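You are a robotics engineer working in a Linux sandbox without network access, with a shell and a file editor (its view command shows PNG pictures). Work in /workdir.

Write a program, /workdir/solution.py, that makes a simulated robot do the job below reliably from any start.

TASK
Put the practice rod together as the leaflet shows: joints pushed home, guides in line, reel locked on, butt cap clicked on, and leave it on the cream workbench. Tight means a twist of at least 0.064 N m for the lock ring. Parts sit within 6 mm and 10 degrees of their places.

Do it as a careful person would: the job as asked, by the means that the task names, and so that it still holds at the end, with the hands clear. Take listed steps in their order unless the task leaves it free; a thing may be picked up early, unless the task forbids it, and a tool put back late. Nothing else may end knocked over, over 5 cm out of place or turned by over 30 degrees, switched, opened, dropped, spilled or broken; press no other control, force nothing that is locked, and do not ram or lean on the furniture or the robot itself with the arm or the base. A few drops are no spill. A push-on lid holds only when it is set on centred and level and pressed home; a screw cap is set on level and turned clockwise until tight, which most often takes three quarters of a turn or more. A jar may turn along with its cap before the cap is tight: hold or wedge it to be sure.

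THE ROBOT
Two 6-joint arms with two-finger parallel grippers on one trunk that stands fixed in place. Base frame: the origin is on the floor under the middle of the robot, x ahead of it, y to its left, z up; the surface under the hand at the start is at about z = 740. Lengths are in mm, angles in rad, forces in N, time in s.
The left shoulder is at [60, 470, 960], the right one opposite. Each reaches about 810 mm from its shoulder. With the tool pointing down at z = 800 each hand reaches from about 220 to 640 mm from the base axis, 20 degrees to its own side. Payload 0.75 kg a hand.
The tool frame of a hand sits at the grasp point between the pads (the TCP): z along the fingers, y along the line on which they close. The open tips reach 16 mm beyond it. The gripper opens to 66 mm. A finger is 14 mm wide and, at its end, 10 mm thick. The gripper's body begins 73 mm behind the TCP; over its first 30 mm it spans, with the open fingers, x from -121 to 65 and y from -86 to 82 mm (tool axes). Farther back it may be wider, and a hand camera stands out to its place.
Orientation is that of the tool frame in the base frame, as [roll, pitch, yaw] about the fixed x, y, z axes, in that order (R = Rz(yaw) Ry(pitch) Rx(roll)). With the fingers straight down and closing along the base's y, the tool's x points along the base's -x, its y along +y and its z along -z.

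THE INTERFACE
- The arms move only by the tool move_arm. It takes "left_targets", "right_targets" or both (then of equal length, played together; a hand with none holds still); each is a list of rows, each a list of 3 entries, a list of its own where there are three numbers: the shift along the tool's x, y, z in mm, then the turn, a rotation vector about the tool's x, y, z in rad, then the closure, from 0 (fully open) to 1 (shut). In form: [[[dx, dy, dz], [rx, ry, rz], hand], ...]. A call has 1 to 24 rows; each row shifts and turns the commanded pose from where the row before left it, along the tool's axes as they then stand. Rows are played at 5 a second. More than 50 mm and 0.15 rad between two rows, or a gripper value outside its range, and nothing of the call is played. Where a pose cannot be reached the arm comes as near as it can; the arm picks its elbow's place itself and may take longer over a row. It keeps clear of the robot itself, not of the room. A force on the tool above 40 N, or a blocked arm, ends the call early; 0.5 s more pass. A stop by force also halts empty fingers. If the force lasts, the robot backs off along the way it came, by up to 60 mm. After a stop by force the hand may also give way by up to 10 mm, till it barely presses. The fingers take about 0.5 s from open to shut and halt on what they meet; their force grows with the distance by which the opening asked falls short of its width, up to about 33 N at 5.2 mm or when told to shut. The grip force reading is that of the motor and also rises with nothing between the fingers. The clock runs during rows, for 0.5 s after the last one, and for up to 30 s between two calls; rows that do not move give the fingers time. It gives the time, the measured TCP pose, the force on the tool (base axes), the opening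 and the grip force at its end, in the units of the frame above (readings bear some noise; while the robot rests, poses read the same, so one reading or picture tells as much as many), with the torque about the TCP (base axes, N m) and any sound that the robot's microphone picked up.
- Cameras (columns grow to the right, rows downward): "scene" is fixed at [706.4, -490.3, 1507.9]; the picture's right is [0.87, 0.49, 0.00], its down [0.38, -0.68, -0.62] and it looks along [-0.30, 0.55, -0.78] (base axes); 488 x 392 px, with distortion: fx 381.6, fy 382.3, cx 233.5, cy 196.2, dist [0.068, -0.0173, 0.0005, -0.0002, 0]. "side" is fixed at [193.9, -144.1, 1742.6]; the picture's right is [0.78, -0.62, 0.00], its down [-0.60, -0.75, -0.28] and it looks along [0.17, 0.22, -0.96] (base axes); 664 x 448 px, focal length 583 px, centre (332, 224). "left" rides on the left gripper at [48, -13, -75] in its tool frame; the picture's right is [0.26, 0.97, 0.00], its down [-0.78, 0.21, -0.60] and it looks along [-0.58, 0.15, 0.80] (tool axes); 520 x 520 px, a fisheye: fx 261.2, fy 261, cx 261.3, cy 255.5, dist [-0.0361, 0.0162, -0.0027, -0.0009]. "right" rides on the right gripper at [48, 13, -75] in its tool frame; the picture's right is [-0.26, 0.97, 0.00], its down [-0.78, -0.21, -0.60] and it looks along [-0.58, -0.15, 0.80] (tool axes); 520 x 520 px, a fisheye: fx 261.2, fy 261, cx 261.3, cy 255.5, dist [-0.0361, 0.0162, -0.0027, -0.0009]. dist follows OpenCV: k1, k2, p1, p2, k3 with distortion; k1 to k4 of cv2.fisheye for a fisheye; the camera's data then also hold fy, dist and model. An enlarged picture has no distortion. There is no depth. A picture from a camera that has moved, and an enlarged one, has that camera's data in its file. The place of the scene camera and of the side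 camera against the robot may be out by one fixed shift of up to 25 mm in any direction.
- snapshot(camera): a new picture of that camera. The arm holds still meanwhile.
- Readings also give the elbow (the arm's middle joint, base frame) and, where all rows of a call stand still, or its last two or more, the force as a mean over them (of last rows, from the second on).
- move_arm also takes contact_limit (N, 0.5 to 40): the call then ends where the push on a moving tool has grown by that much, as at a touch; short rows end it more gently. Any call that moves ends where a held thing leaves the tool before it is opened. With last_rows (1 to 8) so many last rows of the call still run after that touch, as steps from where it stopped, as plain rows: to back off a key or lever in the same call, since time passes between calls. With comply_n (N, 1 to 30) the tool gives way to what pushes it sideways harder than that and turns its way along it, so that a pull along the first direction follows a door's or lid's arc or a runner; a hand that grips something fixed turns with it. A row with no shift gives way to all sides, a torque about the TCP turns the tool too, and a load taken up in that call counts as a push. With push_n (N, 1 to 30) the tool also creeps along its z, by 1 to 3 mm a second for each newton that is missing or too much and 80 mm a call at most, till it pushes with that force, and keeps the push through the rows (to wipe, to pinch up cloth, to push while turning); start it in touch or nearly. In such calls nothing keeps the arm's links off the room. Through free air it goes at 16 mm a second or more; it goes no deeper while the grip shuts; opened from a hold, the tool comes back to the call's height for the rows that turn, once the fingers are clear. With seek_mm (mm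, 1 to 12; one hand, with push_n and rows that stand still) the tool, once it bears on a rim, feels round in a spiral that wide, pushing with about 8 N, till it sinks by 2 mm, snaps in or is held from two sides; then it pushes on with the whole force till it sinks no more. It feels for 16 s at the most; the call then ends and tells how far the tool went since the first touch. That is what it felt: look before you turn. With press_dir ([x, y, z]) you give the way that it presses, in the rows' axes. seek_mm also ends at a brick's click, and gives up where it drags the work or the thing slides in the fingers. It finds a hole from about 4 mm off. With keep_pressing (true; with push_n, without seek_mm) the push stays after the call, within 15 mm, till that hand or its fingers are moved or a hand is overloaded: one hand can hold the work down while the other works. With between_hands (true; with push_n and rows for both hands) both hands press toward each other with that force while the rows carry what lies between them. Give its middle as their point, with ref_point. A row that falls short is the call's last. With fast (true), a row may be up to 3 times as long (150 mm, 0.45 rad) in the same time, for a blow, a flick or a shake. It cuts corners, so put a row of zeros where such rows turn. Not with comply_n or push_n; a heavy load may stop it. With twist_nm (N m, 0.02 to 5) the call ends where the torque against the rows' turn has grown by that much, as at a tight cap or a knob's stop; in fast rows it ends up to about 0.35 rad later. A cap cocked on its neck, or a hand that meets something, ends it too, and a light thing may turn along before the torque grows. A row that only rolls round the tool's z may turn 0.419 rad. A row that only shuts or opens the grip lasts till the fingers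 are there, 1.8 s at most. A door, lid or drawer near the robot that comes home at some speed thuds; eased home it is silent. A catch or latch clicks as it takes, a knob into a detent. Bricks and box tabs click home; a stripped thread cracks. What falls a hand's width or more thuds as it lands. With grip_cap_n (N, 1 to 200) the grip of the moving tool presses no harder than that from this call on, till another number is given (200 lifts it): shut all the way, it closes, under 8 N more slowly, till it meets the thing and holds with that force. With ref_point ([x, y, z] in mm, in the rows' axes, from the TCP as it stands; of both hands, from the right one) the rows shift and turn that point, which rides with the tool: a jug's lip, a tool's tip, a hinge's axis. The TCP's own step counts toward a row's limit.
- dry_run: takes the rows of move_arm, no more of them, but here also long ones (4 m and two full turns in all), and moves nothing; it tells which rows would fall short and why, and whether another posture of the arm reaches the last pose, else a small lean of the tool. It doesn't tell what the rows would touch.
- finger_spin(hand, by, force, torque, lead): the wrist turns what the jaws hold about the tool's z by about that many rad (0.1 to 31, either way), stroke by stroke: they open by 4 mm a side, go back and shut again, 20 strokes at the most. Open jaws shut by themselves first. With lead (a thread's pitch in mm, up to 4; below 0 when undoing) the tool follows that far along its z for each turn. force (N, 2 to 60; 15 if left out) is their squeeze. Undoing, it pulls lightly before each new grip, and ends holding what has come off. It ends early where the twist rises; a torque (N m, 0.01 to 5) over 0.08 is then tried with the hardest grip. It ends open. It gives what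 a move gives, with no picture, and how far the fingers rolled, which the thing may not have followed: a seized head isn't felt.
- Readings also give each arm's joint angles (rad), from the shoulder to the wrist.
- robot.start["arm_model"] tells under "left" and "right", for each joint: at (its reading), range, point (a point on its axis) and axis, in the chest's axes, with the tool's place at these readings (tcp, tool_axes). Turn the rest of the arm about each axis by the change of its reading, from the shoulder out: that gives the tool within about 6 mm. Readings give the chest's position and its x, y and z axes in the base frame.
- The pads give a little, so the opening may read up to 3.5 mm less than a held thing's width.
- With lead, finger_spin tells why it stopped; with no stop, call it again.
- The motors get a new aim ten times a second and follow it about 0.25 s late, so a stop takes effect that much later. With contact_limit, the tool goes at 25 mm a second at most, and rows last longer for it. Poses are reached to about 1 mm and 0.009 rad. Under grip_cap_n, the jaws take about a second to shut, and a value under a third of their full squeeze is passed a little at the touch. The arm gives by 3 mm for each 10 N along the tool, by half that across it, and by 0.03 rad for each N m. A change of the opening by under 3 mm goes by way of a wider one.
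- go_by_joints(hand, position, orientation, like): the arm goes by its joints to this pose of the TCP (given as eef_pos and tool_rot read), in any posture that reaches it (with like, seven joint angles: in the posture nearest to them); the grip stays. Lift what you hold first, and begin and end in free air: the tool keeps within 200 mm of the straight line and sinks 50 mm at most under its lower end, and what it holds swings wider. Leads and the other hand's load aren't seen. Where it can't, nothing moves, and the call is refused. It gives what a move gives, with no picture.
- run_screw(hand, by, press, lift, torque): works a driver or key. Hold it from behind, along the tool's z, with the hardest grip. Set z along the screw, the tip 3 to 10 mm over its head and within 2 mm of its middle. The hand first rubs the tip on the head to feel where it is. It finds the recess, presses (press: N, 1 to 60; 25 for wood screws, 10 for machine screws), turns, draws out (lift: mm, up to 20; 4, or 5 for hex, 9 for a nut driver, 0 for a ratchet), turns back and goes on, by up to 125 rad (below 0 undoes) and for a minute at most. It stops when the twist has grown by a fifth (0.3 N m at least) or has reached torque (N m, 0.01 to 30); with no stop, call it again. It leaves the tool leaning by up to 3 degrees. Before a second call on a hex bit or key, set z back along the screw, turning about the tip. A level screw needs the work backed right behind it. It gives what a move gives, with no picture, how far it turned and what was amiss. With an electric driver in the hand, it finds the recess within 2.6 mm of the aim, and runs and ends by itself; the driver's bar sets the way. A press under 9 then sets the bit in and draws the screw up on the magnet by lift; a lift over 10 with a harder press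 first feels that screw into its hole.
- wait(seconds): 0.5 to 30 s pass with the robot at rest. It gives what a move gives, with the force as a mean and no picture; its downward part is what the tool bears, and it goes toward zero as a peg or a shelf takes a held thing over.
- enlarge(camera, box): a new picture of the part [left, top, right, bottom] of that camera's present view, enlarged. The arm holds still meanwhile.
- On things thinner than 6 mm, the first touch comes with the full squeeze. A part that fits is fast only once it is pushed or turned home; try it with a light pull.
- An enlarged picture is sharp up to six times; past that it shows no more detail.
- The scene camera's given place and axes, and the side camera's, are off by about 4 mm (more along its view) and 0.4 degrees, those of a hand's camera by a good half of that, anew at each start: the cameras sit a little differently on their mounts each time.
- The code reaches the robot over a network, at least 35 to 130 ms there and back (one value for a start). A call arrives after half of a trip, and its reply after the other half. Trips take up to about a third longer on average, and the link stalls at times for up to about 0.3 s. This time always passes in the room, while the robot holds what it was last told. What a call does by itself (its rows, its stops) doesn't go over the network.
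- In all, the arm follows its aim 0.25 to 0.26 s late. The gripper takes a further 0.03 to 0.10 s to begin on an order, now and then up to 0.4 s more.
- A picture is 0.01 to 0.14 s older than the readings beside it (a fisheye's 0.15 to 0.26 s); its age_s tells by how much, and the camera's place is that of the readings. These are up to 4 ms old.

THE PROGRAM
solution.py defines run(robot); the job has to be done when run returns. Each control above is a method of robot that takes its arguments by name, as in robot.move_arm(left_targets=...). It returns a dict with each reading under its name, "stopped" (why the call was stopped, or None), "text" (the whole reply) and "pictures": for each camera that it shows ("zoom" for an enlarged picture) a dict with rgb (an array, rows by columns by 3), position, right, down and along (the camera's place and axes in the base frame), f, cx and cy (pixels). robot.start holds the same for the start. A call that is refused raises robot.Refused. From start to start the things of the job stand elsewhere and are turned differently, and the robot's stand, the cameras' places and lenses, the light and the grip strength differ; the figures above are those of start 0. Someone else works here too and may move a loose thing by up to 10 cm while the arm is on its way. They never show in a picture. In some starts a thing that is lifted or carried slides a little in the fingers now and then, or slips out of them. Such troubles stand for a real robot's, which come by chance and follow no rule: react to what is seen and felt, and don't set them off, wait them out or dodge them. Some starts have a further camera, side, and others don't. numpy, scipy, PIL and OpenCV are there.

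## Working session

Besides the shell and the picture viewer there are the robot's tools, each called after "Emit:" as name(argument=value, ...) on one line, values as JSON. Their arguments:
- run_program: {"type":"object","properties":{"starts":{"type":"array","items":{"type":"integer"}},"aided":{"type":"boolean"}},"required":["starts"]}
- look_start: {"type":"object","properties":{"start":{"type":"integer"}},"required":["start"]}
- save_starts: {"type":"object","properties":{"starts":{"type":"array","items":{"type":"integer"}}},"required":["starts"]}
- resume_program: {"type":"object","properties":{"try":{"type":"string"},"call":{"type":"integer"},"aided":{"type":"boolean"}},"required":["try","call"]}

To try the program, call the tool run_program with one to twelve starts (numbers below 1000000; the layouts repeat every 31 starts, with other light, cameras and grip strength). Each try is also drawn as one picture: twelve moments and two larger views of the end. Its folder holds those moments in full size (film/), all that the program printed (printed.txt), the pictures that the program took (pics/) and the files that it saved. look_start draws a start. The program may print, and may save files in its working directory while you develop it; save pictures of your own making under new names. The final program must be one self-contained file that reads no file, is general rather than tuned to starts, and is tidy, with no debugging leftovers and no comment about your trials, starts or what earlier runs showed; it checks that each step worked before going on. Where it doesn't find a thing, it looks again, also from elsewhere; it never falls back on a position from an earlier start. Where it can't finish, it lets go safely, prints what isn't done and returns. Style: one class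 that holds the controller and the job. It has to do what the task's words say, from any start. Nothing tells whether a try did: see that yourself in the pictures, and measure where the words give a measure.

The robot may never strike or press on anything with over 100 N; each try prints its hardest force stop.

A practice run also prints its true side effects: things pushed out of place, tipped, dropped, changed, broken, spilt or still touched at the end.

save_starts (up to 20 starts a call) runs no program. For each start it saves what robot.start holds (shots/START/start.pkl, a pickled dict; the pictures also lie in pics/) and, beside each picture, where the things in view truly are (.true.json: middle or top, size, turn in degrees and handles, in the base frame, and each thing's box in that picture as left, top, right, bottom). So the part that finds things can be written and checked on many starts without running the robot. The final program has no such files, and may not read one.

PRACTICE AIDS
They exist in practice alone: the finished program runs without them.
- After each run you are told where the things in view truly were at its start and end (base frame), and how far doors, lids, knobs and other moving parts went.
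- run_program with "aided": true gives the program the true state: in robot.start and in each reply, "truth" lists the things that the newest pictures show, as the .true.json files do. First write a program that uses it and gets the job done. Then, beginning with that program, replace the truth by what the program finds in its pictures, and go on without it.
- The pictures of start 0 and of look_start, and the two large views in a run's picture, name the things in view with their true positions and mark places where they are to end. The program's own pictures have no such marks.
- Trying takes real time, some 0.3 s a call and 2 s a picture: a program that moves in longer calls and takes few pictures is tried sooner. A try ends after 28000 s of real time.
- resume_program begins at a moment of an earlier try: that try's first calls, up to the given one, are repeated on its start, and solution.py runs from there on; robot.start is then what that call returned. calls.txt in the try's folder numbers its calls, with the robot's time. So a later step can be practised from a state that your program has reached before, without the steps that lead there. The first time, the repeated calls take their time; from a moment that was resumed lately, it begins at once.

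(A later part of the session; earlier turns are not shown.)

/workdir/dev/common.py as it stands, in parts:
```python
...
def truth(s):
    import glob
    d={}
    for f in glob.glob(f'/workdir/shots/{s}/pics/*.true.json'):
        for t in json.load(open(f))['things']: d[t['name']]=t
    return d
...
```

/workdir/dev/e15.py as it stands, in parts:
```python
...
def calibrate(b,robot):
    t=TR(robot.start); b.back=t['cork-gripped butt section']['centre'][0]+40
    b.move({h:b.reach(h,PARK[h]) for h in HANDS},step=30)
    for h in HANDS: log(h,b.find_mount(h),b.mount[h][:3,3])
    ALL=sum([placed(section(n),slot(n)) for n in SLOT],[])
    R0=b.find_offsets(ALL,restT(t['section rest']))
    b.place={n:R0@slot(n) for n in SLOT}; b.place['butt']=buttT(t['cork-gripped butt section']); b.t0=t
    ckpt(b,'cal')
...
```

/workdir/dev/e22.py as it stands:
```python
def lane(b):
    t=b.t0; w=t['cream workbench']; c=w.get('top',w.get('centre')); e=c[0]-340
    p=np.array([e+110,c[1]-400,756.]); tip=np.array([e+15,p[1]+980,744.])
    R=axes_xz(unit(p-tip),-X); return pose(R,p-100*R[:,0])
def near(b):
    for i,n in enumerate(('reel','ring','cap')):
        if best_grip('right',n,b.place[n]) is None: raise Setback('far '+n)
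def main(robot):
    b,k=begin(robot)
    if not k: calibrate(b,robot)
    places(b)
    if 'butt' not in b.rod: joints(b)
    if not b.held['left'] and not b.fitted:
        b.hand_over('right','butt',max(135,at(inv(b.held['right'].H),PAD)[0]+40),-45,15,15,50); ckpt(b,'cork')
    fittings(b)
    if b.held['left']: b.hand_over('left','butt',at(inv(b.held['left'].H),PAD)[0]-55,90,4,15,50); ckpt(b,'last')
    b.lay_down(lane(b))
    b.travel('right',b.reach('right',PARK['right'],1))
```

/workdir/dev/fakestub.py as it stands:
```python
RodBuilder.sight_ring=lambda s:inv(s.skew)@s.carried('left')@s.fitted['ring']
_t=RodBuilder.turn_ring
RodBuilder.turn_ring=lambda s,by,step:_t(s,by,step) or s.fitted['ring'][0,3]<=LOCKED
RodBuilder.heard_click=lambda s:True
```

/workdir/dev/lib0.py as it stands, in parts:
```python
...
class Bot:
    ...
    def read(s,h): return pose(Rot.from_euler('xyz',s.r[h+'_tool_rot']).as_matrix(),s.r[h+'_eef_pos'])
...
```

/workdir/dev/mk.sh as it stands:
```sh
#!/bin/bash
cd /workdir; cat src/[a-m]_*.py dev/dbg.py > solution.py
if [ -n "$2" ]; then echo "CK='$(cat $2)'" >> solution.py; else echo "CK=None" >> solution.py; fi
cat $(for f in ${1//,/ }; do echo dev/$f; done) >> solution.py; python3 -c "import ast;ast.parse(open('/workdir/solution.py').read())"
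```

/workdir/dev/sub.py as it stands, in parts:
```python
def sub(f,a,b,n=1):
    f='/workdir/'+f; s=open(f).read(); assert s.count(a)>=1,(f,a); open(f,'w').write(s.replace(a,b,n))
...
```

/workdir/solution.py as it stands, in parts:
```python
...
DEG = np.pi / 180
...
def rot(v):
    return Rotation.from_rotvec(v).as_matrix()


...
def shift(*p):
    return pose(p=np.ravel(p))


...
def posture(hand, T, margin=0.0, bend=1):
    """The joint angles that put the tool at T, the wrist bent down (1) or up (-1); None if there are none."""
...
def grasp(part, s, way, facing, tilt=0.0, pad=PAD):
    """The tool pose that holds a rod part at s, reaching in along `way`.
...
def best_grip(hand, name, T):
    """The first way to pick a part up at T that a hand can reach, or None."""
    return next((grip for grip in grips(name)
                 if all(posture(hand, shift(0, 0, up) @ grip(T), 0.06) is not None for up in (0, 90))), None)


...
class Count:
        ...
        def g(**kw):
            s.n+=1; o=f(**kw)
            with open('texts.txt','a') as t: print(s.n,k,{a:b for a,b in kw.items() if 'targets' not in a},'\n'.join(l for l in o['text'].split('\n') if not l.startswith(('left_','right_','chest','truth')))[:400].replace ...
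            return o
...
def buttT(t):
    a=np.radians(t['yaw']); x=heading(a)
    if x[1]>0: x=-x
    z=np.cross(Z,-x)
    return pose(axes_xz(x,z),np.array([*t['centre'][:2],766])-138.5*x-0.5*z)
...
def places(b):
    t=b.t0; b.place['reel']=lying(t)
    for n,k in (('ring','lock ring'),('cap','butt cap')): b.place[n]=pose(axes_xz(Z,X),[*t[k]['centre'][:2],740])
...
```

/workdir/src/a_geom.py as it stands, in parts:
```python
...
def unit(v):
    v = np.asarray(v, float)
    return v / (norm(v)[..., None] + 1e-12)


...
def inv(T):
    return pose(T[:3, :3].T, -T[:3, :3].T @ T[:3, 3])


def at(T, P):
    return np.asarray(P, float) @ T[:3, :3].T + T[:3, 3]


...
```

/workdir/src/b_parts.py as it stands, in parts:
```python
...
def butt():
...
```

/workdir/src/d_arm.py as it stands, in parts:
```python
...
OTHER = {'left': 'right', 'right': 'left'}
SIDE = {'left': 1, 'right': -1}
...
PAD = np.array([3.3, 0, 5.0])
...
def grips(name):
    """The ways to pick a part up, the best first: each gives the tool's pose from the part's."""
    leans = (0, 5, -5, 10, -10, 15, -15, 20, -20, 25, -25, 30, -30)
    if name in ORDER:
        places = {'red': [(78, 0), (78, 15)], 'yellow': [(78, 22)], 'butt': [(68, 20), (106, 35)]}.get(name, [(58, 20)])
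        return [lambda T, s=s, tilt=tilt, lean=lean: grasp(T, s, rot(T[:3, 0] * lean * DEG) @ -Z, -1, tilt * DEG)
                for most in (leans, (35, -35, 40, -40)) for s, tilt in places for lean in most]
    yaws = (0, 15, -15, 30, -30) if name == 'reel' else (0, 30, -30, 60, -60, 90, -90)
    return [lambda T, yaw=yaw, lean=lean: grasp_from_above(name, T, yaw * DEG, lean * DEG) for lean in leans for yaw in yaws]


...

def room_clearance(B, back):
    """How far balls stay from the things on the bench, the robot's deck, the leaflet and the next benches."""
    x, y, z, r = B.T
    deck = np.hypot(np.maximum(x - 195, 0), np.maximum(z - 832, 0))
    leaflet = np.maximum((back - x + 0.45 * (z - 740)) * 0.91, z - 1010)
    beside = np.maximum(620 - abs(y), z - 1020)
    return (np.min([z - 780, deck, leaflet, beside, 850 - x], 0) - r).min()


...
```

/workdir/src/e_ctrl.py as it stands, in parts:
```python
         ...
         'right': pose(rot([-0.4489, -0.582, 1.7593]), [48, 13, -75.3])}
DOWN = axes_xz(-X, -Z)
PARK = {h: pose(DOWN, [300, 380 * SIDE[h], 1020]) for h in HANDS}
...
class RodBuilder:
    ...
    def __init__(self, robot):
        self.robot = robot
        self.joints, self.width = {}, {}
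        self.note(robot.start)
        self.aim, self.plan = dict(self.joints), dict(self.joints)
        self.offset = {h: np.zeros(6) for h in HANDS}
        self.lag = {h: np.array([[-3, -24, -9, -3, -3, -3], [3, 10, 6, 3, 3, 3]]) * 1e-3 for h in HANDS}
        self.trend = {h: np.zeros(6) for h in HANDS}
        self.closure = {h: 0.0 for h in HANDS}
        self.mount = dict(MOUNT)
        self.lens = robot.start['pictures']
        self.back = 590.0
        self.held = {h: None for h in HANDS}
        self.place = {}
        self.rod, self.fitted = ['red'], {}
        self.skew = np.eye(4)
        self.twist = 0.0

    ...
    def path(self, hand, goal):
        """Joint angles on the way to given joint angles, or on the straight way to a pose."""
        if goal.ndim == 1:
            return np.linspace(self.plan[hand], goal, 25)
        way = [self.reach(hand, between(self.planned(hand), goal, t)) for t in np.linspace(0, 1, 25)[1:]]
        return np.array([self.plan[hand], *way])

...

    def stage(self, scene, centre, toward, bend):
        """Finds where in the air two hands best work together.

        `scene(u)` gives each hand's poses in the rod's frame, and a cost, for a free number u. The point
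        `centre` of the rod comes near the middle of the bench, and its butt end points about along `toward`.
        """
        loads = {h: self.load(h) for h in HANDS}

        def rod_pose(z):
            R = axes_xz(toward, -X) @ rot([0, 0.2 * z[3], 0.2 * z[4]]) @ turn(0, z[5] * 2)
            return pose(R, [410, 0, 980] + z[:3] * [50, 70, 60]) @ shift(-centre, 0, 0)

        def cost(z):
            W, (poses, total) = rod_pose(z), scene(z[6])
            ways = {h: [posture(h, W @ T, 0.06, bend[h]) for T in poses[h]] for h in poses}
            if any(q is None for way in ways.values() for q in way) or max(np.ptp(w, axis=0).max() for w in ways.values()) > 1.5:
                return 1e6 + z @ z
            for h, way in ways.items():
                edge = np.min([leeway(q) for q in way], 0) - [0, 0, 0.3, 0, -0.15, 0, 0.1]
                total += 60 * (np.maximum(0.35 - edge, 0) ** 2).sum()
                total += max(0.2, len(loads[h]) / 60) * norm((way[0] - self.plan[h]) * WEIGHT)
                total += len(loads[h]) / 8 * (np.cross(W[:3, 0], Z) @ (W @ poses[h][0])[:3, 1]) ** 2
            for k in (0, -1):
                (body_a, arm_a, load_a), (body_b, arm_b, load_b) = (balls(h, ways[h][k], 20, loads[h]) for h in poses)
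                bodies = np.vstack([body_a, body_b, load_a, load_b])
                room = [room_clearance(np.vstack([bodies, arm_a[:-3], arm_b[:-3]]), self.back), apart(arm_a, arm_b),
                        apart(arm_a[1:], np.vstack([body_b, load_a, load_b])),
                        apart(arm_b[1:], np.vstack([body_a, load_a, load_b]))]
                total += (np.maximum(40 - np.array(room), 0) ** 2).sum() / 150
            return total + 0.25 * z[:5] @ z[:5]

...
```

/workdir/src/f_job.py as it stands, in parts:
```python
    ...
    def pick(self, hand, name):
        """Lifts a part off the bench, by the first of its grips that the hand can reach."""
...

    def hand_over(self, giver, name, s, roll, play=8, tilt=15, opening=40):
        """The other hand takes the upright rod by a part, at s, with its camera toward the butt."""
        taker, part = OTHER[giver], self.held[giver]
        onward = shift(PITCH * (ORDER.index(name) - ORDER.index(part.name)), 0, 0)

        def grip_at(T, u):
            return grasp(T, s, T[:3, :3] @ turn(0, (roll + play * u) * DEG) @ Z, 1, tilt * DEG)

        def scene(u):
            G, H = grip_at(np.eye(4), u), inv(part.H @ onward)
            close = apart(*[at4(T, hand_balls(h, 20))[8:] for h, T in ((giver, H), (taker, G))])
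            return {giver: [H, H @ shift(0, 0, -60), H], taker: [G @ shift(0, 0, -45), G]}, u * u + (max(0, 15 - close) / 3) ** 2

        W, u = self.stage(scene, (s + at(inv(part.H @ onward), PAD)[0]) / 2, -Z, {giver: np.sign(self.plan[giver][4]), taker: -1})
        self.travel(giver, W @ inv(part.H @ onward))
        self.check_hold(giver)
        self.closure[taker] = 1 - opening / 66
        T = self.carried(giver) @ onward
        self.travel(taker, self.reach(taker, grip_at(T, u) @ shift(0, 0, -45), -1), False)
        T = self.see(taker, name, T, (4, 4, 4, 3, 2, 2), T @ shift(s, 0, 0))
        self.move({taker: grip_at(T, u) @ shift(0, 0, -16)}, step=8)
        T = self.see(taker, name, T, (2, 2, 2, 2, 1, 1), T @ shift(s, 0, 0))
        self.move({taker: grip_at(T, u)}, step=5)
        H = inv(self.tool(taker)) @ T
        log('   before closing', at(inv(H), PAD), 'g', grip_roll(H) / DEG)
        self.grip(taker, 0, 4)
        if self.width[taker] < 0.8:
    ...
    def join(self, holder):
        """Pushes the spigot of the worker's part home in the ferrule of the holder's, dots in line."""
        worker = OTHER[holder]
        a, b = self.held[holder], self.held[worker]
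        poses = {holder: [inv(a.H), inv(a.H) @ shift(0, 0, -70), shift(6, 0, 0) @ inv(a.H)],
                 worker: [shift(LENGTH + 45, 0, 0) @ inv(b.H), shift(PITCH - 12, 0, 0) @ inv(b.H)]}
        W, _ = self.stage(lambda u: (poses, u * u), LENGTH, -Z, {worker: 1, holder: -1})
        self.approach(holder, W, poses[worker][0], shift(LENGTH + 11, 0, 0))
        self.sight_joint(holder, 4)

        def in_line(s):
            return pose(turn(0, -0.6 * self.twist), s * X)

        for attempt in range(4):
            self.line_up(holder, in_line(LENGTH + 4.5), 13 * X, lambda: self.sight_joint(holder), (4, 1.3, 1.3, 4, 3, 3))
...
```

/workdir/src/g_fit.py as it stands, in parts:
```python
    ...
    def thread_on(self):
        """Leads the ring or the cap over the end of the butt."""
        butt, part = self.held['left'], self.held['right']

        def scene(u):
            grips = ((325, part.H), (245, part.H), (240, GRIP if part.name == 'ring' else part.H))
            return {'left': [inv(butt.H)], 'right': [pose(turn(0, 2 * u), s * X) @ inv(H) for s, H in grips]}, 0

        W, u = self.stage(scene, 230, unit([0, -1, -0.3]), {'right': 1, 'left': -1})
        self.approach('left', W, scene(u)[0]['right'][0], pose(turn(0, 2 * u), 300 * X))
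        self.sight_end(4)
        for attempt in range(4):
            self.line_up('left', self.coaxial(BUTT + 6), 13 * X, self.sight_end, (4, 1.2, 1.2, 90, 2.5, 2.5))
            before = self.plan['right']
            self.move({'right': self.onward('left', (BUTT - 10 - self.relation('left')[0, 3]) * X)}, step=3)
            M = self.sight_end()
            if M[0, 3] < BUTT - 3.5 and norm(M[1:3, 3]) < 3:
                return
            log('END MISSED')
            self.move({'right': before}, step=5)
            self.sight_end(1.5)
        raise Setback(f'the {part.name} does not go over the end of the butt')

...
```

```bash
cd /workdir/dev; python3 fake.py 3 >/dev/null 2>&1; tail -32 /tmp/fk/log.txt | grep -v "^    " | cut -c1-200
```

```text
 384.4  CKPT over_white 169
 384.4  travel right 3 [ 48. 126. 118.  23.]
 389.8  bent right [0. 0. 0. 0. 0. 0.] None
 397.2     off [ -0.   0. -22.]
 398.8     before closing [3.3 0.  5. ]
 403.0     held at [68. -0.  0.] dir [-0.94 -0.   -0.34] g 90.00 w 4
 403.0  stage 4.97 [-0.06 -0.3   2.9   0.54  0.38  0.78 -0.08] [-0.67  0.39  1.09  1.85 -1.07 -1.67] [ 1.18  0.71  1.58 -2.19  1.57 -0.83]
 403.0  travel left 2 [103.  42. 203. 140.]
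 406.6     held at [155.   0.  -0.] dir [ 0.97 -0.    0.26] g -169.89 w 4
 406.6  travel right 3 [203.  39.  24.  43.]
 423.8     held at [68. -0.  0.] dir [-0.94 -0.   -0.34] g 90.00 w 4
 425.6     joint [11. -0.  0.] [-0.  0.  0.]
 428.0     joint [ 4.5 -0.  -0. ] [ 0. -0. -0.]
 429.6     joint [-7. -0. -0.] [ 0. -0. -0.]
 431.0     joint [-13.3  -0.   -0. ] [ 0. -0. -0.]
 432.8  pushed left p [ 402.62  -13.28 1200.33] lag [-0. -0.  0. -0.  0.  0.] F [0, 0, 0] w 4 32  
 432.8  pushed right p [ 407.95  -24.06 1112.46] lag [ 0. -0.  0.  0.  0.  0.] F [0, 0, 0] w 4 32  
 433.8     joint [-33.8  -0.   -0. ] [ 0. -0. -0.]
 437.0  CKPT butt 192
 437.0  stage 5.91 [-0.34 -0.06  0.54  0.06  0.25 -0.22  0.07] [0.61 0.75 1.36 1.92 1.57 1.01] [-0.54  0.61  1.43  1.69 -1.32 -1.11]
 437.0  making way for right
 437.0  travel left 2 [ 41. 130.  87. 118.]
 438.2  making way (park) for right
 438.2  travel left 2 [ 87. 118. 136. 109.]
 439.4  CRASH Traceback (most recent call last):
  File "<string>", line 1493, in run
  File "<string>", line 1557, in main
  File "<string>", line 1073, in hand_over
  File "<string>", line 839, in travel
Setback: there is no free way for the right hand [[135.59 118.44]
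 [116.44  44.96]]
```

```bash
cd /workdir/dev; cat > t25.py <<'EOF'
exec(open('/workdir/solution.py').read())
from common import truth
for s in range(31):
    t=truth(s); T=buttT(t['cork-gripped butt section']); g=best_grip('right','butt',T)
    b=Bag(t0=t,place={})
    try: places(b)
    except Exception: b.place={}
    def d(g): return None if g is None else np.round([x if abs(x)>3 else x/DEG for x in g.__defaults__]).astype(int).tolist()
    print(s,T[:3,3].round(),d(g),*[(n,d(best_grip('right',n,P)) or ('L',d(best_grip('left',n,P)))) for n,P in b.place.items()])
T=buttT(truth(12)['cork-gripped butt section'])
for l in (20,30,40):
    G=grasp(T,106,rot(T[:3,0]*-l*DEG)@-Z,-1,35*DEG); print(G[:3,2],posture('right',G,-1),posture('right',shift(0,0,90)@G,-1))
    G=grasp(T,106,rot(T[:3,0]*l*DEG)@-Z,-1,35*DEG); print(G[:3,2],posture('right',G,-1),posture('right',shift(0,0,90)@G,-1))
EOF
python3 t25.py
```

```text
0 [566. -43. 766.] [68, 20, 0] ('reel', [0, 0]) ('ring', ('L', [-30, -20])) ('cap', [0, 0])
1 [534. -62. 766.] [68, 20, 0] ('reel', [0, 0]) ('ring', [0, 0]) ('cap', ('L', [-30, -30]))
2 [ 616. -113.  766.] [68, 20, 0] ('reel', [0, 0]) ('ring', [30, -20]) ('cap', [0, 0])
3 [564. -59. 766.] [68, 20, 0] ('reel', [0, 5]) ('ring', [0, 0]) ('cap', [0, 0])
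4 [561. -15. 766.] [68, 20, 0] ('reel', [0, 0]) ('ring', [0, 0]) ('cap', [0, 0])
5 [ 649. -141.  766.] [68, 20, 25] ('reel', [30, 25]) ('ring', [0, 0]) ('cap', [0, 0])
6 [610. -41. 766.] [68, 20, 20] ('reel', ('L', [0, 0])) ('ring', [0, 0]) ('cap', [0, 0])
7 [ 551. -189.  766.] [68, 20, 0] ('reel', [15, 10]) ('ring', [0, 0]) ('cap', [0, 0])
8 [ 588. -130.  766.] [68, 20, 0] ('reel', [0, 25]) ('ring', [0, 0]) ('cap', [0, 0])
9 [545. -23. 766.] [68, 20, 0] ('reel', [0, 0]) ('ring', ('L', [60, 5])) ('cap', [-90, 10])
10 [ 501. -120.  766.] [68, 20, 0] ('reel', [0, 0]) ('ring', [60, -25]) ('cap', [0, 0])
11 [586. -42. 766.] [68, 20, 5] ('reel', [0, 5]) ('ring', [0, 0]) ('cap', [0, 0])
12 [635.  82. 766.] None ('reel', [30, 20]) ('ring', ('L', [-30, -20])) ('cap', [30, -30])
13 [648.  32. 766.] [106, 35, 25] ('reel', [15, 15]) ('ring', [0, 0]) ('cap', [0, 0])
14 [550.  28. 766.] [68, 20, 10] ('reel', ('L', [0, 0])) ('ring', [-90, 20]) ('cap', [0, 0])
15 [591. -42. 766.] [68, 20, 10] ('reel', ('L', [0, 5])) ('ring', [0, 0]) ('cap', [0, 0])
16 [562. -71. 766.] [68, 20, 0] ('reel', [0, 0]) ('ring', [30, -25]) ('cap', ('L', [-30, -30]))
17 [541. 120. 766.] [106, 35, 15] ('reel', ('L', [0, 0])) ('ring', ('L', [0, 0])) ('cap', [0, 0])
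18 [551. -40. 766.] [68, 20, 0] ('reel', [15, 10]) ('ring', ('L', [0, 0])) ('cap', [0, 0])
19 [612.  77. 766.] [106, 35, 15] ('reel', [30, 30]) ('ring', [0, 0]) ('cap', [0, 0])
20 [690. -21. 766.] [106, 35, 40] ('reel', ('L', [-15, 10])) ('ring', [30, -30]) ('cap', [0, 0])
21 [ 614. -111.  766.] [68, 20, 5] ('reel', [0, 15]) ('ring', [-90, 10]) ('cap', [0, 0])
22 [ 512. -117.  766.] [68, 20, 0] ('reel', [0, 0]) ('ring', [0, 0]) ('cap', [0, 0])
23 [566.  -9. 766.] [68, 20, 10] ('reel', [0, 0]) ('ring', [0, 0]) ('cap', [0, 0])
24 [562. -71. 766.] [68, 20, 0] ('reel', ('L', [0, 0])) ('ring', [0, 0]) ('cap', [0, 0])
25 [ 534. -146.  766.] [68, 20, 0] ('reel', [0, 5]) ('ring', [0, 0]) ('cap', [0, 0])
26 [625. -74. 766.] [68, 20, 10] ('reel', ('L', [0, 25])) ('ring', [30, -5]) ('cap', [0, 0])
27 [645. -38. 766.] [68, 20, 20] ('reel', [0, 0]) ('ring', ('L', [0, 0])) ('cap', [0, 0])
28 [ 583. -126.  766.] [68, 20, 0] ('reel', [0, 20]) ('ring', [0, 0]) ('cap', [0, -10])
29 [505. 107. 766.] [68, 20, 20] ('reel', [30, 20]) ('ring', ('L', [0, 0])) ('cap', [0, 0])
30 [555. -16. 766.] [68, 20, 5] ('reel', [30, 25]) ('ring', [0, 0]) ('cap', [0, 0])
[-0.26  0.58 -0.77] None None
[ 0.3   0.56 -0.77] None None
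[-0.39  0.59 -0.71] None None
[ 0.43  0.56 -0.71] [0.6  1.22 0.68 0.45 0.53 1.72] [0.6  1.06 0.69 0.37 0.66 1.83]
[-0.51  0.59 -0.63] None None
[ 0.55  0.55 -0.63] [0.62 1.15 0.88 0.55 0.26 1.53] [0.62 0.98 0.91 0.36 0.39 1.73]<string>:542: RuntimeWarning: invalid value encountered in arccos
<string>:543: RuntimeWarning: invalid value encountered in arccos
```

```bash
cd /workdir
python3 - <<'EOF'
import sys; sys.path.insert(0,'/workdir/dev')
from sub import *
sub('src/d_arm.py',"[(68, 20), (106, 35)]","[(68, 20)]")
sub('src/e_ctrl.py',"def stage(self, scene, centre, toward, bend):","def stage(self, scene, centre, toward, bend, inward=None):")
sub('src/e_ctrl.py',"and its butt end points about along `toward`.\n","and its butt end points about along `toward`.\n        The hand `inward` keeps its wrist bent toward the robot.\n")
sub('src/e_ctrl.py',"                total += 60 * (np.maximum(0.35","                total += 30 * (h == inward and way[0][3] * way[0][4] * SIDE[h] > 0)\n                total += 60 * (np.maximum(0.35")
sub('src/f_job.py',"{worker: 1, holder: -1})","{worker: 1, holder: -1}, worker if b.name == 'butt' else None)")
EOF
dev/mk.sh e15.py,e18.py,e22.py; cd dev; timeout 550 python3 fake.py 3 4 5 8 11 22 23 25 28 30 2>&1 | grep -v CRASH | sed "s/stages.*\(\('[0-9.]*',* *\)\{6\}\]\)/\1/" | cut -c1-220; grep -E "stage|travel|making" /tmp/fk/log.txt | tail -40 | cut -c1-170
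```

```text
3 Setback('there is no free way for the right hand [[79.19 40.36]\n [88.42  5.95]]') sim 699 calls 311 cpu 22 '6.92', '1.73', '2.05', '4.71', '1.58', '4.95'] yield 7
4 Setback('there is no free way for the right hand [[240.98  41.51]\n [105.98   5.95]]') sim 710 calls 312 cpu 22 '6.91', '1.66', '1.89', '4.85', '1.33', '4.96'] yield 7
5 ok sim 730 calls 323 cpu 16 '6.90', '1.65', '1.82', '5.09', '2.32', '4.72'] yield 6
8 ok sim 731 calls 323 cpu 16 '6.84', '1.62', '1.53', '5.06', '1.27', '5.03'] yield 6
11 Setback('there is no free way for the right hand [[139.2   46.64]\n [135.24   5.95]]') sim 704 calls 315 cpu 16 '6.86', '1.61', '1.79', '4.36', '1.61', '5.17'] yield 9
22 ok sim 750 calls 329 cpu 14 '6.72', '1.72', '1.04', '5.28', '1.71', '4.45'] yield 7
23 Setback('there is no free way for the right hand [[111.48  42.86]\n [101.27   5.95]]') sim 710 calls 315 cpu 20 '6.99', '1.70', '1.79', '4.18', '1.68', '4.65'] yield 7
25 ok sim 747 calls 330 cpu 17 '6.93', '1.90', '1.37', '5.62', '2.06', '4.11'] yield 12
28 ok sim 748 calls 329 cpu 15 '6.98', '1.54', '1.52', '5.51', '2.20', '4.42'] yield 8
30 Setback('there is no free way for the right hand [[ 88.91  40.62]\n [139.93 -44.05]]') sim 712 calls 316 cpu 15 '6.93', '1.63', '1.95', '5.71', '1.83', '4.35'] yield 9
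 348.4  travel right 3 [38. 43. 38. 42.]
 367.2  travel left 3 [36. 47. 29. 73.]
 387.8  travel right 3 [ 48. 126.  75.  29.]
 405.2  stage 6.93 [ 0.17  0.36  2.87  0.23  0.06 -0.12  0.17] [-1.24  0.46  0.98 -1.83 -1.34  1.75] [0.65 0.76 1.4  2.12 1.38 0.8 ]
 405.2  travel left 2 [ 72.  42. 193. 140.]
 415.6  travel right 3 [193.  48.  24.  39.]
 436.8  stage 1.63 [-0.3   0.16  0.68  0.3  -0.02 -0.18  0.19] [0.65 0.71 1.44 2.04 1.48 0.84] [-0.51  0.62  1.31  1.83 -1.42 -1.18]
 436.8  making way for right
 436.8  travel left 2 [ 41. 177.  73. 157.]
 438.0  travel right 2 [ 73. 115.  48.  54.]
 439.4  travel left 3 [ 43. 157.  28. 147.]
 462.8  making way for right
 462.8  travel left 2 [ 36.  54.  32. 137.]
 464.8  making way (park) for right
 464.8  travel left 2 [ 32. 137. 128. 124.]
 466.4  travel right 3 [127.  98.  42.  41.]
 485.6  stage 1.95 [-0.    0.89  0.67  0.28 -0.22 -0.2  -0.01] [-0.5   0.49  1.26  1.88 -1.45 -1.39] [0.83 0.67 1.85 2.39 1.37 1.45]
 485.6  making way for left
 485.6  travel right 2 [35. 36. 94. 36.]
 487.4  travel left 2 [ 94. 124.  51. 137.]
 489.0  travel right 3 [51. 36. 23. 53.]
 513.4  making way for right
 513.4  travel left 2 [  8. 137. 101. 116.]
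 515.0  travel right 2 [101.  85.  48.  35.]
 529.2  stage 5.71 [ 1.01 -0.02  0.41 -1.1   0.45 -1.11 -0.61] [-0.85  0.35  2.01 -0.44 -0.92 -1.04] [ 0.47  0.52  2.02  2.26  1.37 -0.75]
 529.2  making way for left
 529.2  travel right 2 [ 36.  42. 184.  42.]
 531.8  travel left 2 [184. 116.  68.  84.]
 539.4  travel right 2 [ 68.  42.  28. 102.]
 645.8  travel right 2 [ 32. 120.  88.  36.]
 660.0  stage 1.83 [ 0.84 -0.32  0.68 -0.98  1.02 -1.15  1.53] [-0.93  0.35  1.96 -0.61 -0.9  -1.03] [0.4  0.36 2.06 2.09 1.26 1.45]
 660.0  travel left 2 [79. 84. 73. 43.]
 661.2  travel right 2 [ 73.  45.  31. 124.]
 679.0  stage 4.35 [-0.92  0.09  0.37  0.01  0.18 -0.34  0.02] [-0.68  0.46  1.75  1.43 -1.01 -0.95] [ 0.57  0.74  0.96 -1.88 -1.65  1.44]
 679.0  travel left 3 [ 29.  43. 105.  41.]
 688.2  travel right 3 [105. 126.  28. 159.]
 709.6  travel left 2 [ 37. 135.  84. 123.]
 710.8  making way (park) for right
 710.8  travel left 2 [ 84. 123.  89. 107.]
  File "<string>", line 839, in travel
```

```bash
cd /workdir; python3 - <<'EOF'
import sys; sys.path.insert(0,'/workdir/dev')
from sub import *
sub('src/d_arm.py',"def room_clearance(B, back):","def room_clearance(B, room):")
sub('src/d_arm.py',"(back - x + 0.45","(room.back - x + 0.45")
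sub('src/d_arm.py',"np.maximum(620 - abs(y), z - 1020)","np.maximum(np.minimum(room.left - y, y - room.right), z - 1020)")
sub('src/e_ctrl.py',"self.back = 590.0","self.room = Bag(back=590, left=620, right=-600)")
sub('src/e_ctrl.py',"self.back","self.room",9)
sub('dev/e15.py',"b.back=t['cork-gripped butt section']['centre'][0]+40","w=t['cream workbench']; yc=w.get('top',w.get('centre'))[1]; b.room=Bag(back=t['cork-gripped butt section']['centre'][0]+40,left=yc+700,right=yc-700)")
sub('src/f_job.py','''def hand_over(self, giver, name, s, roll, play=8, tilt=15, opening=40):
        """The other hand takes the upright rod by a part, at s, with its camera toward the butt."""
        taker, part = OTHER[giver], self.held[giver]
''','''def hand_over(self, giver, name, s, roll, play=8, level=False):
        """The other hand takes the rod by a part, at s: upright with its camera toward the butt, or level and the other way."""
        taker, part = OTHER[giver], self.held[giver]
        side, tilt, opening = -1 if level else 1, 5 if level else 15, 50 if name == 'butt' else 40
''')
sub('src/f_job.py',"@ Z, 1, tilt * DEG)","@ Z, side, tilt * DEG)")
sub('src/f_job.py',"""        W, u = self.stage(scene, (s + at(inv(part.H @ onward), PAD)[0]) / 2, -Z, {giver: np.sign(self.plan[giver][4]), taker: -1})
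""","""        W, u = self.stage(scene, (s + at(inv(part.H @ onward), PAD)[0]) / 2, LEVEL if level else -Z,
                          {giver: np.sign(self.plan[giver][4]), taker: -side})
""")
sub('src/f_job.py',"shift(0, 0, -45), -1), False)","shift(0, 0, -45), -side), False)")
sub('src/e_ctrl.py',"DOWN = axes","LEVEL = unit([0, -1, -0.3])\nDOWN = axes")
sub('src/g_fit.py',"unit([0, -1, -0.3])","LEVEL")
sub('dev/e22.py',"-45,15,15,50)","-45,15)")
sub('dev/e18.py',"-45,15,15,50)","-45,15)")
sub('dev/e22.py',"90,4,15,50)","90,4,True)")
EOF
dev/mk.sh e15.py,e18.py,e22.py; cd dev; timeout 550 python3 fake.py 3 4 5 8 11 22 23 25 28 30 2>&1 | grep -v CRASH | sed "s/stages.*\(\('[0-9.]*',* *\)\{6\}\]\)/\1/" | cut -c1-220; grep -E "stage|travel|making" /tmp/fk/log.txt | tail -10 | cut -c1-170
```

```text
3 Setback('there is no room for both hands') sim 667 calls 297 cpu 13 '6.92', '1.73', '2.05', '4.68', '1.29', '412.98'] yield 6
4 Setback('there is no room for both hands') sim 673 calls 296 cpu 14 '6.91', '1.66', '1.89', '4.69', '1.47', '444.86'] yield 6
5 Setback('there is no room for both hands') sim 671 calls 298 cpu 14 '6.90', '1.65', '1.82', '5.10', '2.72', '528.40'] yield 6
8 Setback('there is no room for both hands') sim 671 calls 299 cpu 16 '6.84', '1.62', '1.53', '5.06', '1.27', '355.24'] yield 6
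11 Setback('there is no room for both hands') sim 667 calls 298 cpu 16 '6.86', '1.61', '1.79', '4.33', '1.30', '413.03'] yield 8
22 Setback('there is no room for both hands') sim 688 calls 305 cpu 14 '6.72', '1.72', '1.04', '5.28', '1.71', '493.26'] yield 7
23 Setback('there is no room for both hands') sim 676 calls 298 cpu 14 '6.99', '1.70', '1.79', '4.15', '1.25', '413.63'] yield 6
25 Setback('there is no room for both hands') sim 681 calls 306 cpu 16 '6.93', '1.90', '1.37', '5.62', '2.06', '691.40'] yield 12
28 Setback('there is no room for both hands') sim 686 calls 305 cpu 16 '6.98', '1.54', '1.52', '5.54', '1.88', '528.32'] yield 7
30 Setback('there is no room for both hands') sim 679 calls 301 cpu 17 '6.93', '1.63', '1.95', '5.57', '1.11', '272.01'] yield 8
 529.2  making way for left
 529.2  travel right 2 [ 36.  42. 184.  42.]
 531.8  travel left 2 [184. 137.  70.  76.]
 539.6  travel right 2 [70. 42. 28. 67.]
 646.8  travel right 3 [32. 86. 90. 36.]
 661.6  stage 1.11 [ 1.07  0.26 -0.17 -0.82  0.49  1.99 -0.54] [-0.86  0.38  2.07 -0.52 -0.96 -1.05] [ 0.48  0.66  1.9   2.22  1.4  -0.83]
 661.6  travel left 2 [86. 76. 86. 76.]
 662.8  travel right 2 [86. 45. 31. 66.]
 679.2  stage 272.01 [-2.46 -0.78 -0.7  -1.47  2.55  1.03  0.03] [-1.01  0.79  0.81  2.61 -1.41  0.89] [ 1.55  1.    1.53 -1.79  1.97 -2.53]
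  File "<string>", line 906, in stage
```

```bash
cd /workdir; python3 - <<'EOF'
import sys; sys.path.insert(0,'/workdir/dev')
from sub import *
sub('src/f_job.py','''play=8, level=False):
        """The other hand takes the rod by a part, at s: upright with its camera toward the butt, or level and the other way."""''','''play=8, side=1):
        """The other hand takes the upright rod by a part, at s, with its camera toward the butt (side 1) or the tip."""''')
sub('src/f_job.py',"side, tilt, opening = -1 if level else 1, 5 if level else 15, 50","tilt, opening = 15 if side > 0 else 5, 50")
sub('src/f_job.py',"LEVEL if level else -Z","-Z")
sub('src/e_ctrl.py',"LEVEL = unit([0, -1, -0.3])\n","")
sub('src/g_fit.py',"LEVEL","unit([0, -1, -0.3])")
sub('dev/e22.py',"90,4,True)","90,4,-1)")
EOF
dev/mk.sh e15.py,e18.py,e22.py; cd dev; timeout 550 python3 fake.py 3 4 5 8 11 22 23 25 28 30 2>&1 | grep -v CRASH | sed "s/stages.*\(\('[0-9.]*',* *\)\{6\}\]\)/\1/" | cut -c1-220; grep -E "stage|travel|making" /tmp/fk/log.txt | tail -10 | cut -c1-170
```

```text
3 ok sim 717 calls 317 cpu 13 '6.92', '1.73', '2.05', '4.68', '1.29', '3.57'] yield 6
4 ok sim 727 calls 317 cpu 13 '6.91', '1.66', '1.89', '4.69', '1.47', '3.57'] yield 7
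5 ok sim 722 calls 317 cpu 12 '6.90', '1.65', '1.82', '5.10', '2.72', '3.89'] yield 6
8 ok sim 717 calls 316 cpu 12 '6.84', '1.62', '1.53', '5.06', '1.27', '4.23'] yield 6
11 ok sim 715 calls 317 cpu 12 '6.86', '1.61', '1.79', '4.33', '1.30', '3.77'] yield 8
22 ok sim 735 calls 324 cpu 13 '6.72', '1.72', '1.04', '5.28', '1.71', '3.87'] yield 7
23 ok sim 722 calls 317 cpu 12 '6.99', '1.70', '1.79', '4.15', '1.25', '3.96'] yield 7
25 ok sim 727 calls 324 cpu 20 '6.93', '1.90', '1.37', '5.62', '2.06', '3.28'] yield 12
28 ok sim 738 calls 325 cpu 15 '6.98', '1.54', '1.52', '5.54', '1.88', '3.69'] yield 8
30 ok sim 734 calls 322 cpu 21 '6.93', '1.63', '1.95', '5.57', '1.11', '3.76'] yield 9
 661.6  travel left 2 [86. 76. 86. 76.]
 662.8  travel right 2 [86. 45. 31. 66.]
 679.2  stage 3.76 [-0.51 -0.16  0.53 -0.01  0.17 -0.35  0.01] [-0.68  0.51  1.62  1.48 -1.   -1.05] [0.51 0.86 1.02 1.58 1.77 1.3 ]
 679.2  travel left 3 [29. 76. 40. 50.]
 690.2  travel right 3 [ 37.  69.  30. 122.]
 705.4  travel left 2 [ 37. 173.  84. 173.]
 706.6  making way (park) for right
 706.6  travel left 2 [ 84. 173. 365. 121.]
 710.6  travel right 3 [365.  50. 119.  37.]
 730.6  travel right 2 [580.  31. 620.  85.]
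```

Emit:
run_program(starts=[3,8], aided=true)

```text
start 3: the program ran to its end; ended at 766 s after 485 calls; force stops 0; side effects: practice tip on the floor; practice butt is still touched; picture: runs/032_start3/film.png
truly, at the start (base frame, mm): cream workbench top [575.0, 30.0, 740.0], turned -90.0 degrees; red-banded rod section middle [509.0, 208.0, 764.0], turned -78.0 degrees; yellow-banded rod section middle [449.0, 196.0, 764.0], turned 97.0 degrees; green-banded rod section middle [575.0, 216.0, 765.0], turned -81.0 degrees; blue-banded rod section middle [479.0, 201.0, 758.0], turned 9.0 degrees; white-banded rod section middle [554.0, 213.0, 766.0], turned 100.0 degrees; cork-gripped butt section middle [576.0, -197.0, 766.0], turned -85.0 degrees; small fly reel middle [407.0, 23.0, 758.0], turned 171.0 degrees; lock ring middle [469.0, -116.0, 748.0], turned -176.0 degrees; butt cap middle [473.0, -227.0, 750.0], turned -73.0 degrees; blue small fly reel spool middle [402.0, 19.0, 775.0], turned to 0.0 degrees (shut 0.0, open 360.0); section rest middle [512.0, 206.0, 754.0], turned -81.0 degrees; grip rest middle [575.0, -187.0, 752.0], turned -86.0 degrees; leaflet middle [755.0, 12.0, 873.0], turned -83.0 degrees
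truly, at the end (base frame, mm): cream workbench top [575.0, 30.0, 740.0], turned -90.0 degrees; red-banded rod section middle [75.0, 951.0, 5.0], turned 92.0 degrees; yellow-banded rod section middle [791.0, 779.0, 1161.0], turned 174.0 degrees; green-banded rod section middle [723.0, 622.0, 1122.0], turned 175.0 degrees; blue-banded rod section middle [655.0, 464.0, 1084.0], turned 174.0 degrees; white-banded rod section middle [586.0, 307.0, 1044.0], turned 174.0 degrees; cork-gripped butt section middle [496.0, 119.0, 991.0], turned 175.0 degrees; small fly reel middle [496.0, 28.0, 999.0], turned 172.0 degrees; lock ring middle [451.0, 18.0, 965.0], turned 151.0 degrees; butt cap middle [473.0, -227.0, 750.0], turned -73.0 degrees; blue small fly reel drag knob middle [491.0, 27.0, 1015.0], turned to 0.0 degrees (shut 0.0, open 300.0); blue small fly reel spool middle [511.0, 22.0, 990.0], turned to -3.7 degrees (shut 0.0, open 360.0); section rest middle [510.0, 206.0, 754.0], turned -81.0 degrees; grip rest middle [574.0, -189.0, 752.0], turned -85.0 degrees; leaflet middle [755.0, 12.0, 873.0], turned -83.0 degrees
truly, parts that move: blue small fly reel spool turns from 0 (shut) to 360 (open) degrees: 0 at the start, 0 to 0 on the way, 0 at the end; blue small fly reel drag knob turns from 0 (shut) to 300 (open) degrees: 0 at the start, 0 to 0 on the way, 0 at the end; blue small fly reel spool turns from 0 (shut) to 360 (open) degrees: -0 at the start, -0 to -0 on the way, -0 at the end; blue small fly reel drag knob turns from 0 (shut) to 300 (open) degrees: 0 at the start, 0 to 0 on the way, 0 at the end; blue small fly reel spool turns from 0 (shut) to 360 (open) degrees: -0 at the start, -0 to -0 on the way, -0 at the end; blue small fly reel drag knob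 turns from 0 (shut) to 300 (open) degrees: 0 at the start, 0 to 0 on the way, 0 at the end; blue small fly reel spool turns from 0 (shut) to 360 (open) degrees: 0 at the start, 0 to 0 on the way, 0 at the end; blue small fly reel drag knob turns from 0 (shut) to 300 (open) degrees: 0 at the start, 0 to 0 on the way, 0 at the end
CRASH Setback('the ring is not seen on the rod')

start 8: the program ran to its end; ended at 715 s after 460 calls; force stops 0; side effects: practice butt is still touched; picture: runs/032_start8/film.png
truly, at the start (base frame, mm): cream workbench top [575.0, -70.0, 740.0], turned -90.0 degrees; red-banded rod section middle [475.0, 183.0, 764.0], turned -87.0 degrees; yellow-banded rod section middle [414.0, 180.0, 764.0], turned 89.0 degrees; green-banded rod section middle [542.0, 181.0, 765.0], turned -90.0 degrees; blue-banded rod section middle [444.0, 180.0, 758.0], turned 1.0 degrees; white-banded rod section middle [520.0, 181.0, 766.0], turned 92.0 degrees; cork-gripped butt section middle [592.0, -268.0, 766.0], turned -88.0 degrees; small fly reel middle [571.0, -34.0, 758.0], turned 155.0 degrees; lock ring middle [425.0, -175.0, 748.0], turned -107.0 degrees; butt cap middle [386.0, -334.0, 750.0], turned 74.0 degrees; section rest middle [478.0, 181.0, 754.0], turned -89.0 degrees; blue small fly reel spool middle [564.0, -37.0, 775.0], turned to 0.0 degrees (shut 0.0, open 360.0); grip rest middle [592.0, -258.0, 752.0], turned -88.0 degrees; leaflet middle [744.0, -24.0, 873.0], turned -93.0 degrees
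truly, at the end (base frame, mm): cream workbench top [575.0, -70.0, 740.0], turned -90.0 degrees; red-banded rod section middle [486.0, 930.0, 1247.0], turned -167.0 degrees; yellow-banded rod section middle [488.0, 757.0, 1202.0], turned -166.0 degrees; green-banded rod section middle [491.0, 587.0, 1158.0], turned -166.0 degrees; blue-banded rod section middle [494.0, 416.0, 1114.0], turned -166.0 degrees; white-banded rod section middle [496.0, 246.0, 1070.0], turned -166.0 degrees; cork-gripped butt section middle [493.0, 40.0, 1009.0], turned -165.0 degrees; small fly reel middle [526.0, -44.0, 1020.0], turned -166.0 degrees; lock ring middle [495.0, -73.0, 978.0], turned 82.0 degrees; butt cap middle [386.0, -334.0, 750.0], turned 74.0 degrees; blue small fly reel drag knob middle [518.0, -48.0, 1034.0], turned to 0.0 degrees (shut 0.0, open 300.0); blue small fly reel spool middle [543.0, -44.0, 1014.0], turned to 1.4 degrees (shut 0.0, open 360.0); leaflet middle [744.0, -24.0, 873.0], turned -93.0 degrees; section rest middle [476.0, 181.0, 754.0], turned -90.0 degrees; grip rest middle [592.0, -259.0, 752.0], turned -88.0 degrees
truly, parts that move: blue small fly reel spool turns from 0 (shut) to 360 (open) degrees: 0 at the start, 0 to 0 on the way, -0 at the end; blue small fly reel drag knob turns from 0 (shut) to 300 (open) degrees: 0 at the start, 0 to 0 on the way, -0 at the end; blue small fly reel spool turns from 0 (shut) to 360 (open) degrees: -0 at the start, -0 to -0 on the way, -0 at the end; blue small fly reel drag knob turns from 0 (shut) to 300 (open) degrees: 0 at the start, 0 to 0 on the way, 0 at the end; blue small fly reel spool turns from 0 (shut) to 360 (open) degrees: 0 at the start, 0 to 0 on the way, 0 at the end; blue small fly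 reel drag knob turns from 0 (shut) to 300 (open) degrees: 0 at the start, 0 to 0 on the way, 0 at the end; blue small fly reel spool turns from 0 (shut) to 360 (open) degrees: -0 at the start, -0 to -0 on the way, -0 at the end; blue small fly reel drag knob turns from 0 (shut) to 300 (open) degrees: 0 at the start, 0 to 0 on the way, 0 at the end
CRASH Setback('the ring is not seen on the rod')
```

```bash
cd /workdir; for r in runs/032*; do echo == $r; grep -E "SOUND|CKPT|BLOCK|MISS|CRASH|Error|Setback|TROUBLE|STOP" $r/log.txt | cut -c1-130 | tr '\n' ';'; echo; done
```

```text
== runs/032_start3
  80.4  CKPT cal 33; 119.2  CKPT over_red 57; 169.7  SOUND snap ['heard: snap']; 195.0  CKPT over_yellow 110; 231.7  MISSED; 247.8  SOUND snap ['heard: snap']; 271.9  CKPT over_green 175; 320.5  SOUND snap ['heard: snap']; 345.6  CKPT over_blue 229; 383.1  SOUND snap ['heard: snap']; 388.4  CKPT white 262; 457.2  CKPT over_white 296; 486.1  SOUND thud ['heard: thud']; 521.4  SOUND snap ['heard: snap']; 526.6  CKPT butt 341; 552.8  CKPT cork 356; 574.3  CKPT reelup 367; 616.0  SOUND snap ['heard: snap']; 623.0  CKPT reelon 403; 640.7  CKPT ringup 414; 649.9  SOUND pop, thud, thud, thud, thud ['heard: pop, thud, thud, thud, thud']; 656.2  SOUND thud, thud ['heard: thud, thud']; 765.4  CRASH Traceback (most recent call last):;    raise Setback('the ring is not seen on the rod');<run_path>.Setback: the ring is not seen on the rod;
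== runs/032_start8
  92.4  CKPT cal 34; 130.5  CKPT over_red 58; 180.2  SOUND snap ['heard: snap']; 205.1  CKPT over_yellow 111; 253.4  SOUND snap ['heard: snap']; 273.0  CKPT over_green 159; 315.8  SOUND snap ['heard: snap']; 341.7  CKPT over_blue 211; 382.9  SOUND snap ['heard: snap']; 387.6  CKPT white 249; 455.1  CKPT over_white 283; 510.2  SOUND snap ['heard: snap']; 515.6  CKPT butt 325; 539.8  CKPT cork 340; 561.2  CKPT reelup 351; 613.0  REEL BLOCKED; 628.3  SOUND snap ['heard: snap']; 635.5  CKPT reelon 416; 651.4  CKPT ringup 426; 714.4  CRASH Traceback (most recent call last):;    raise Setback('the ring is not seen on the rod');<run_path>.Setback: the ring is not seen on the rod;
```

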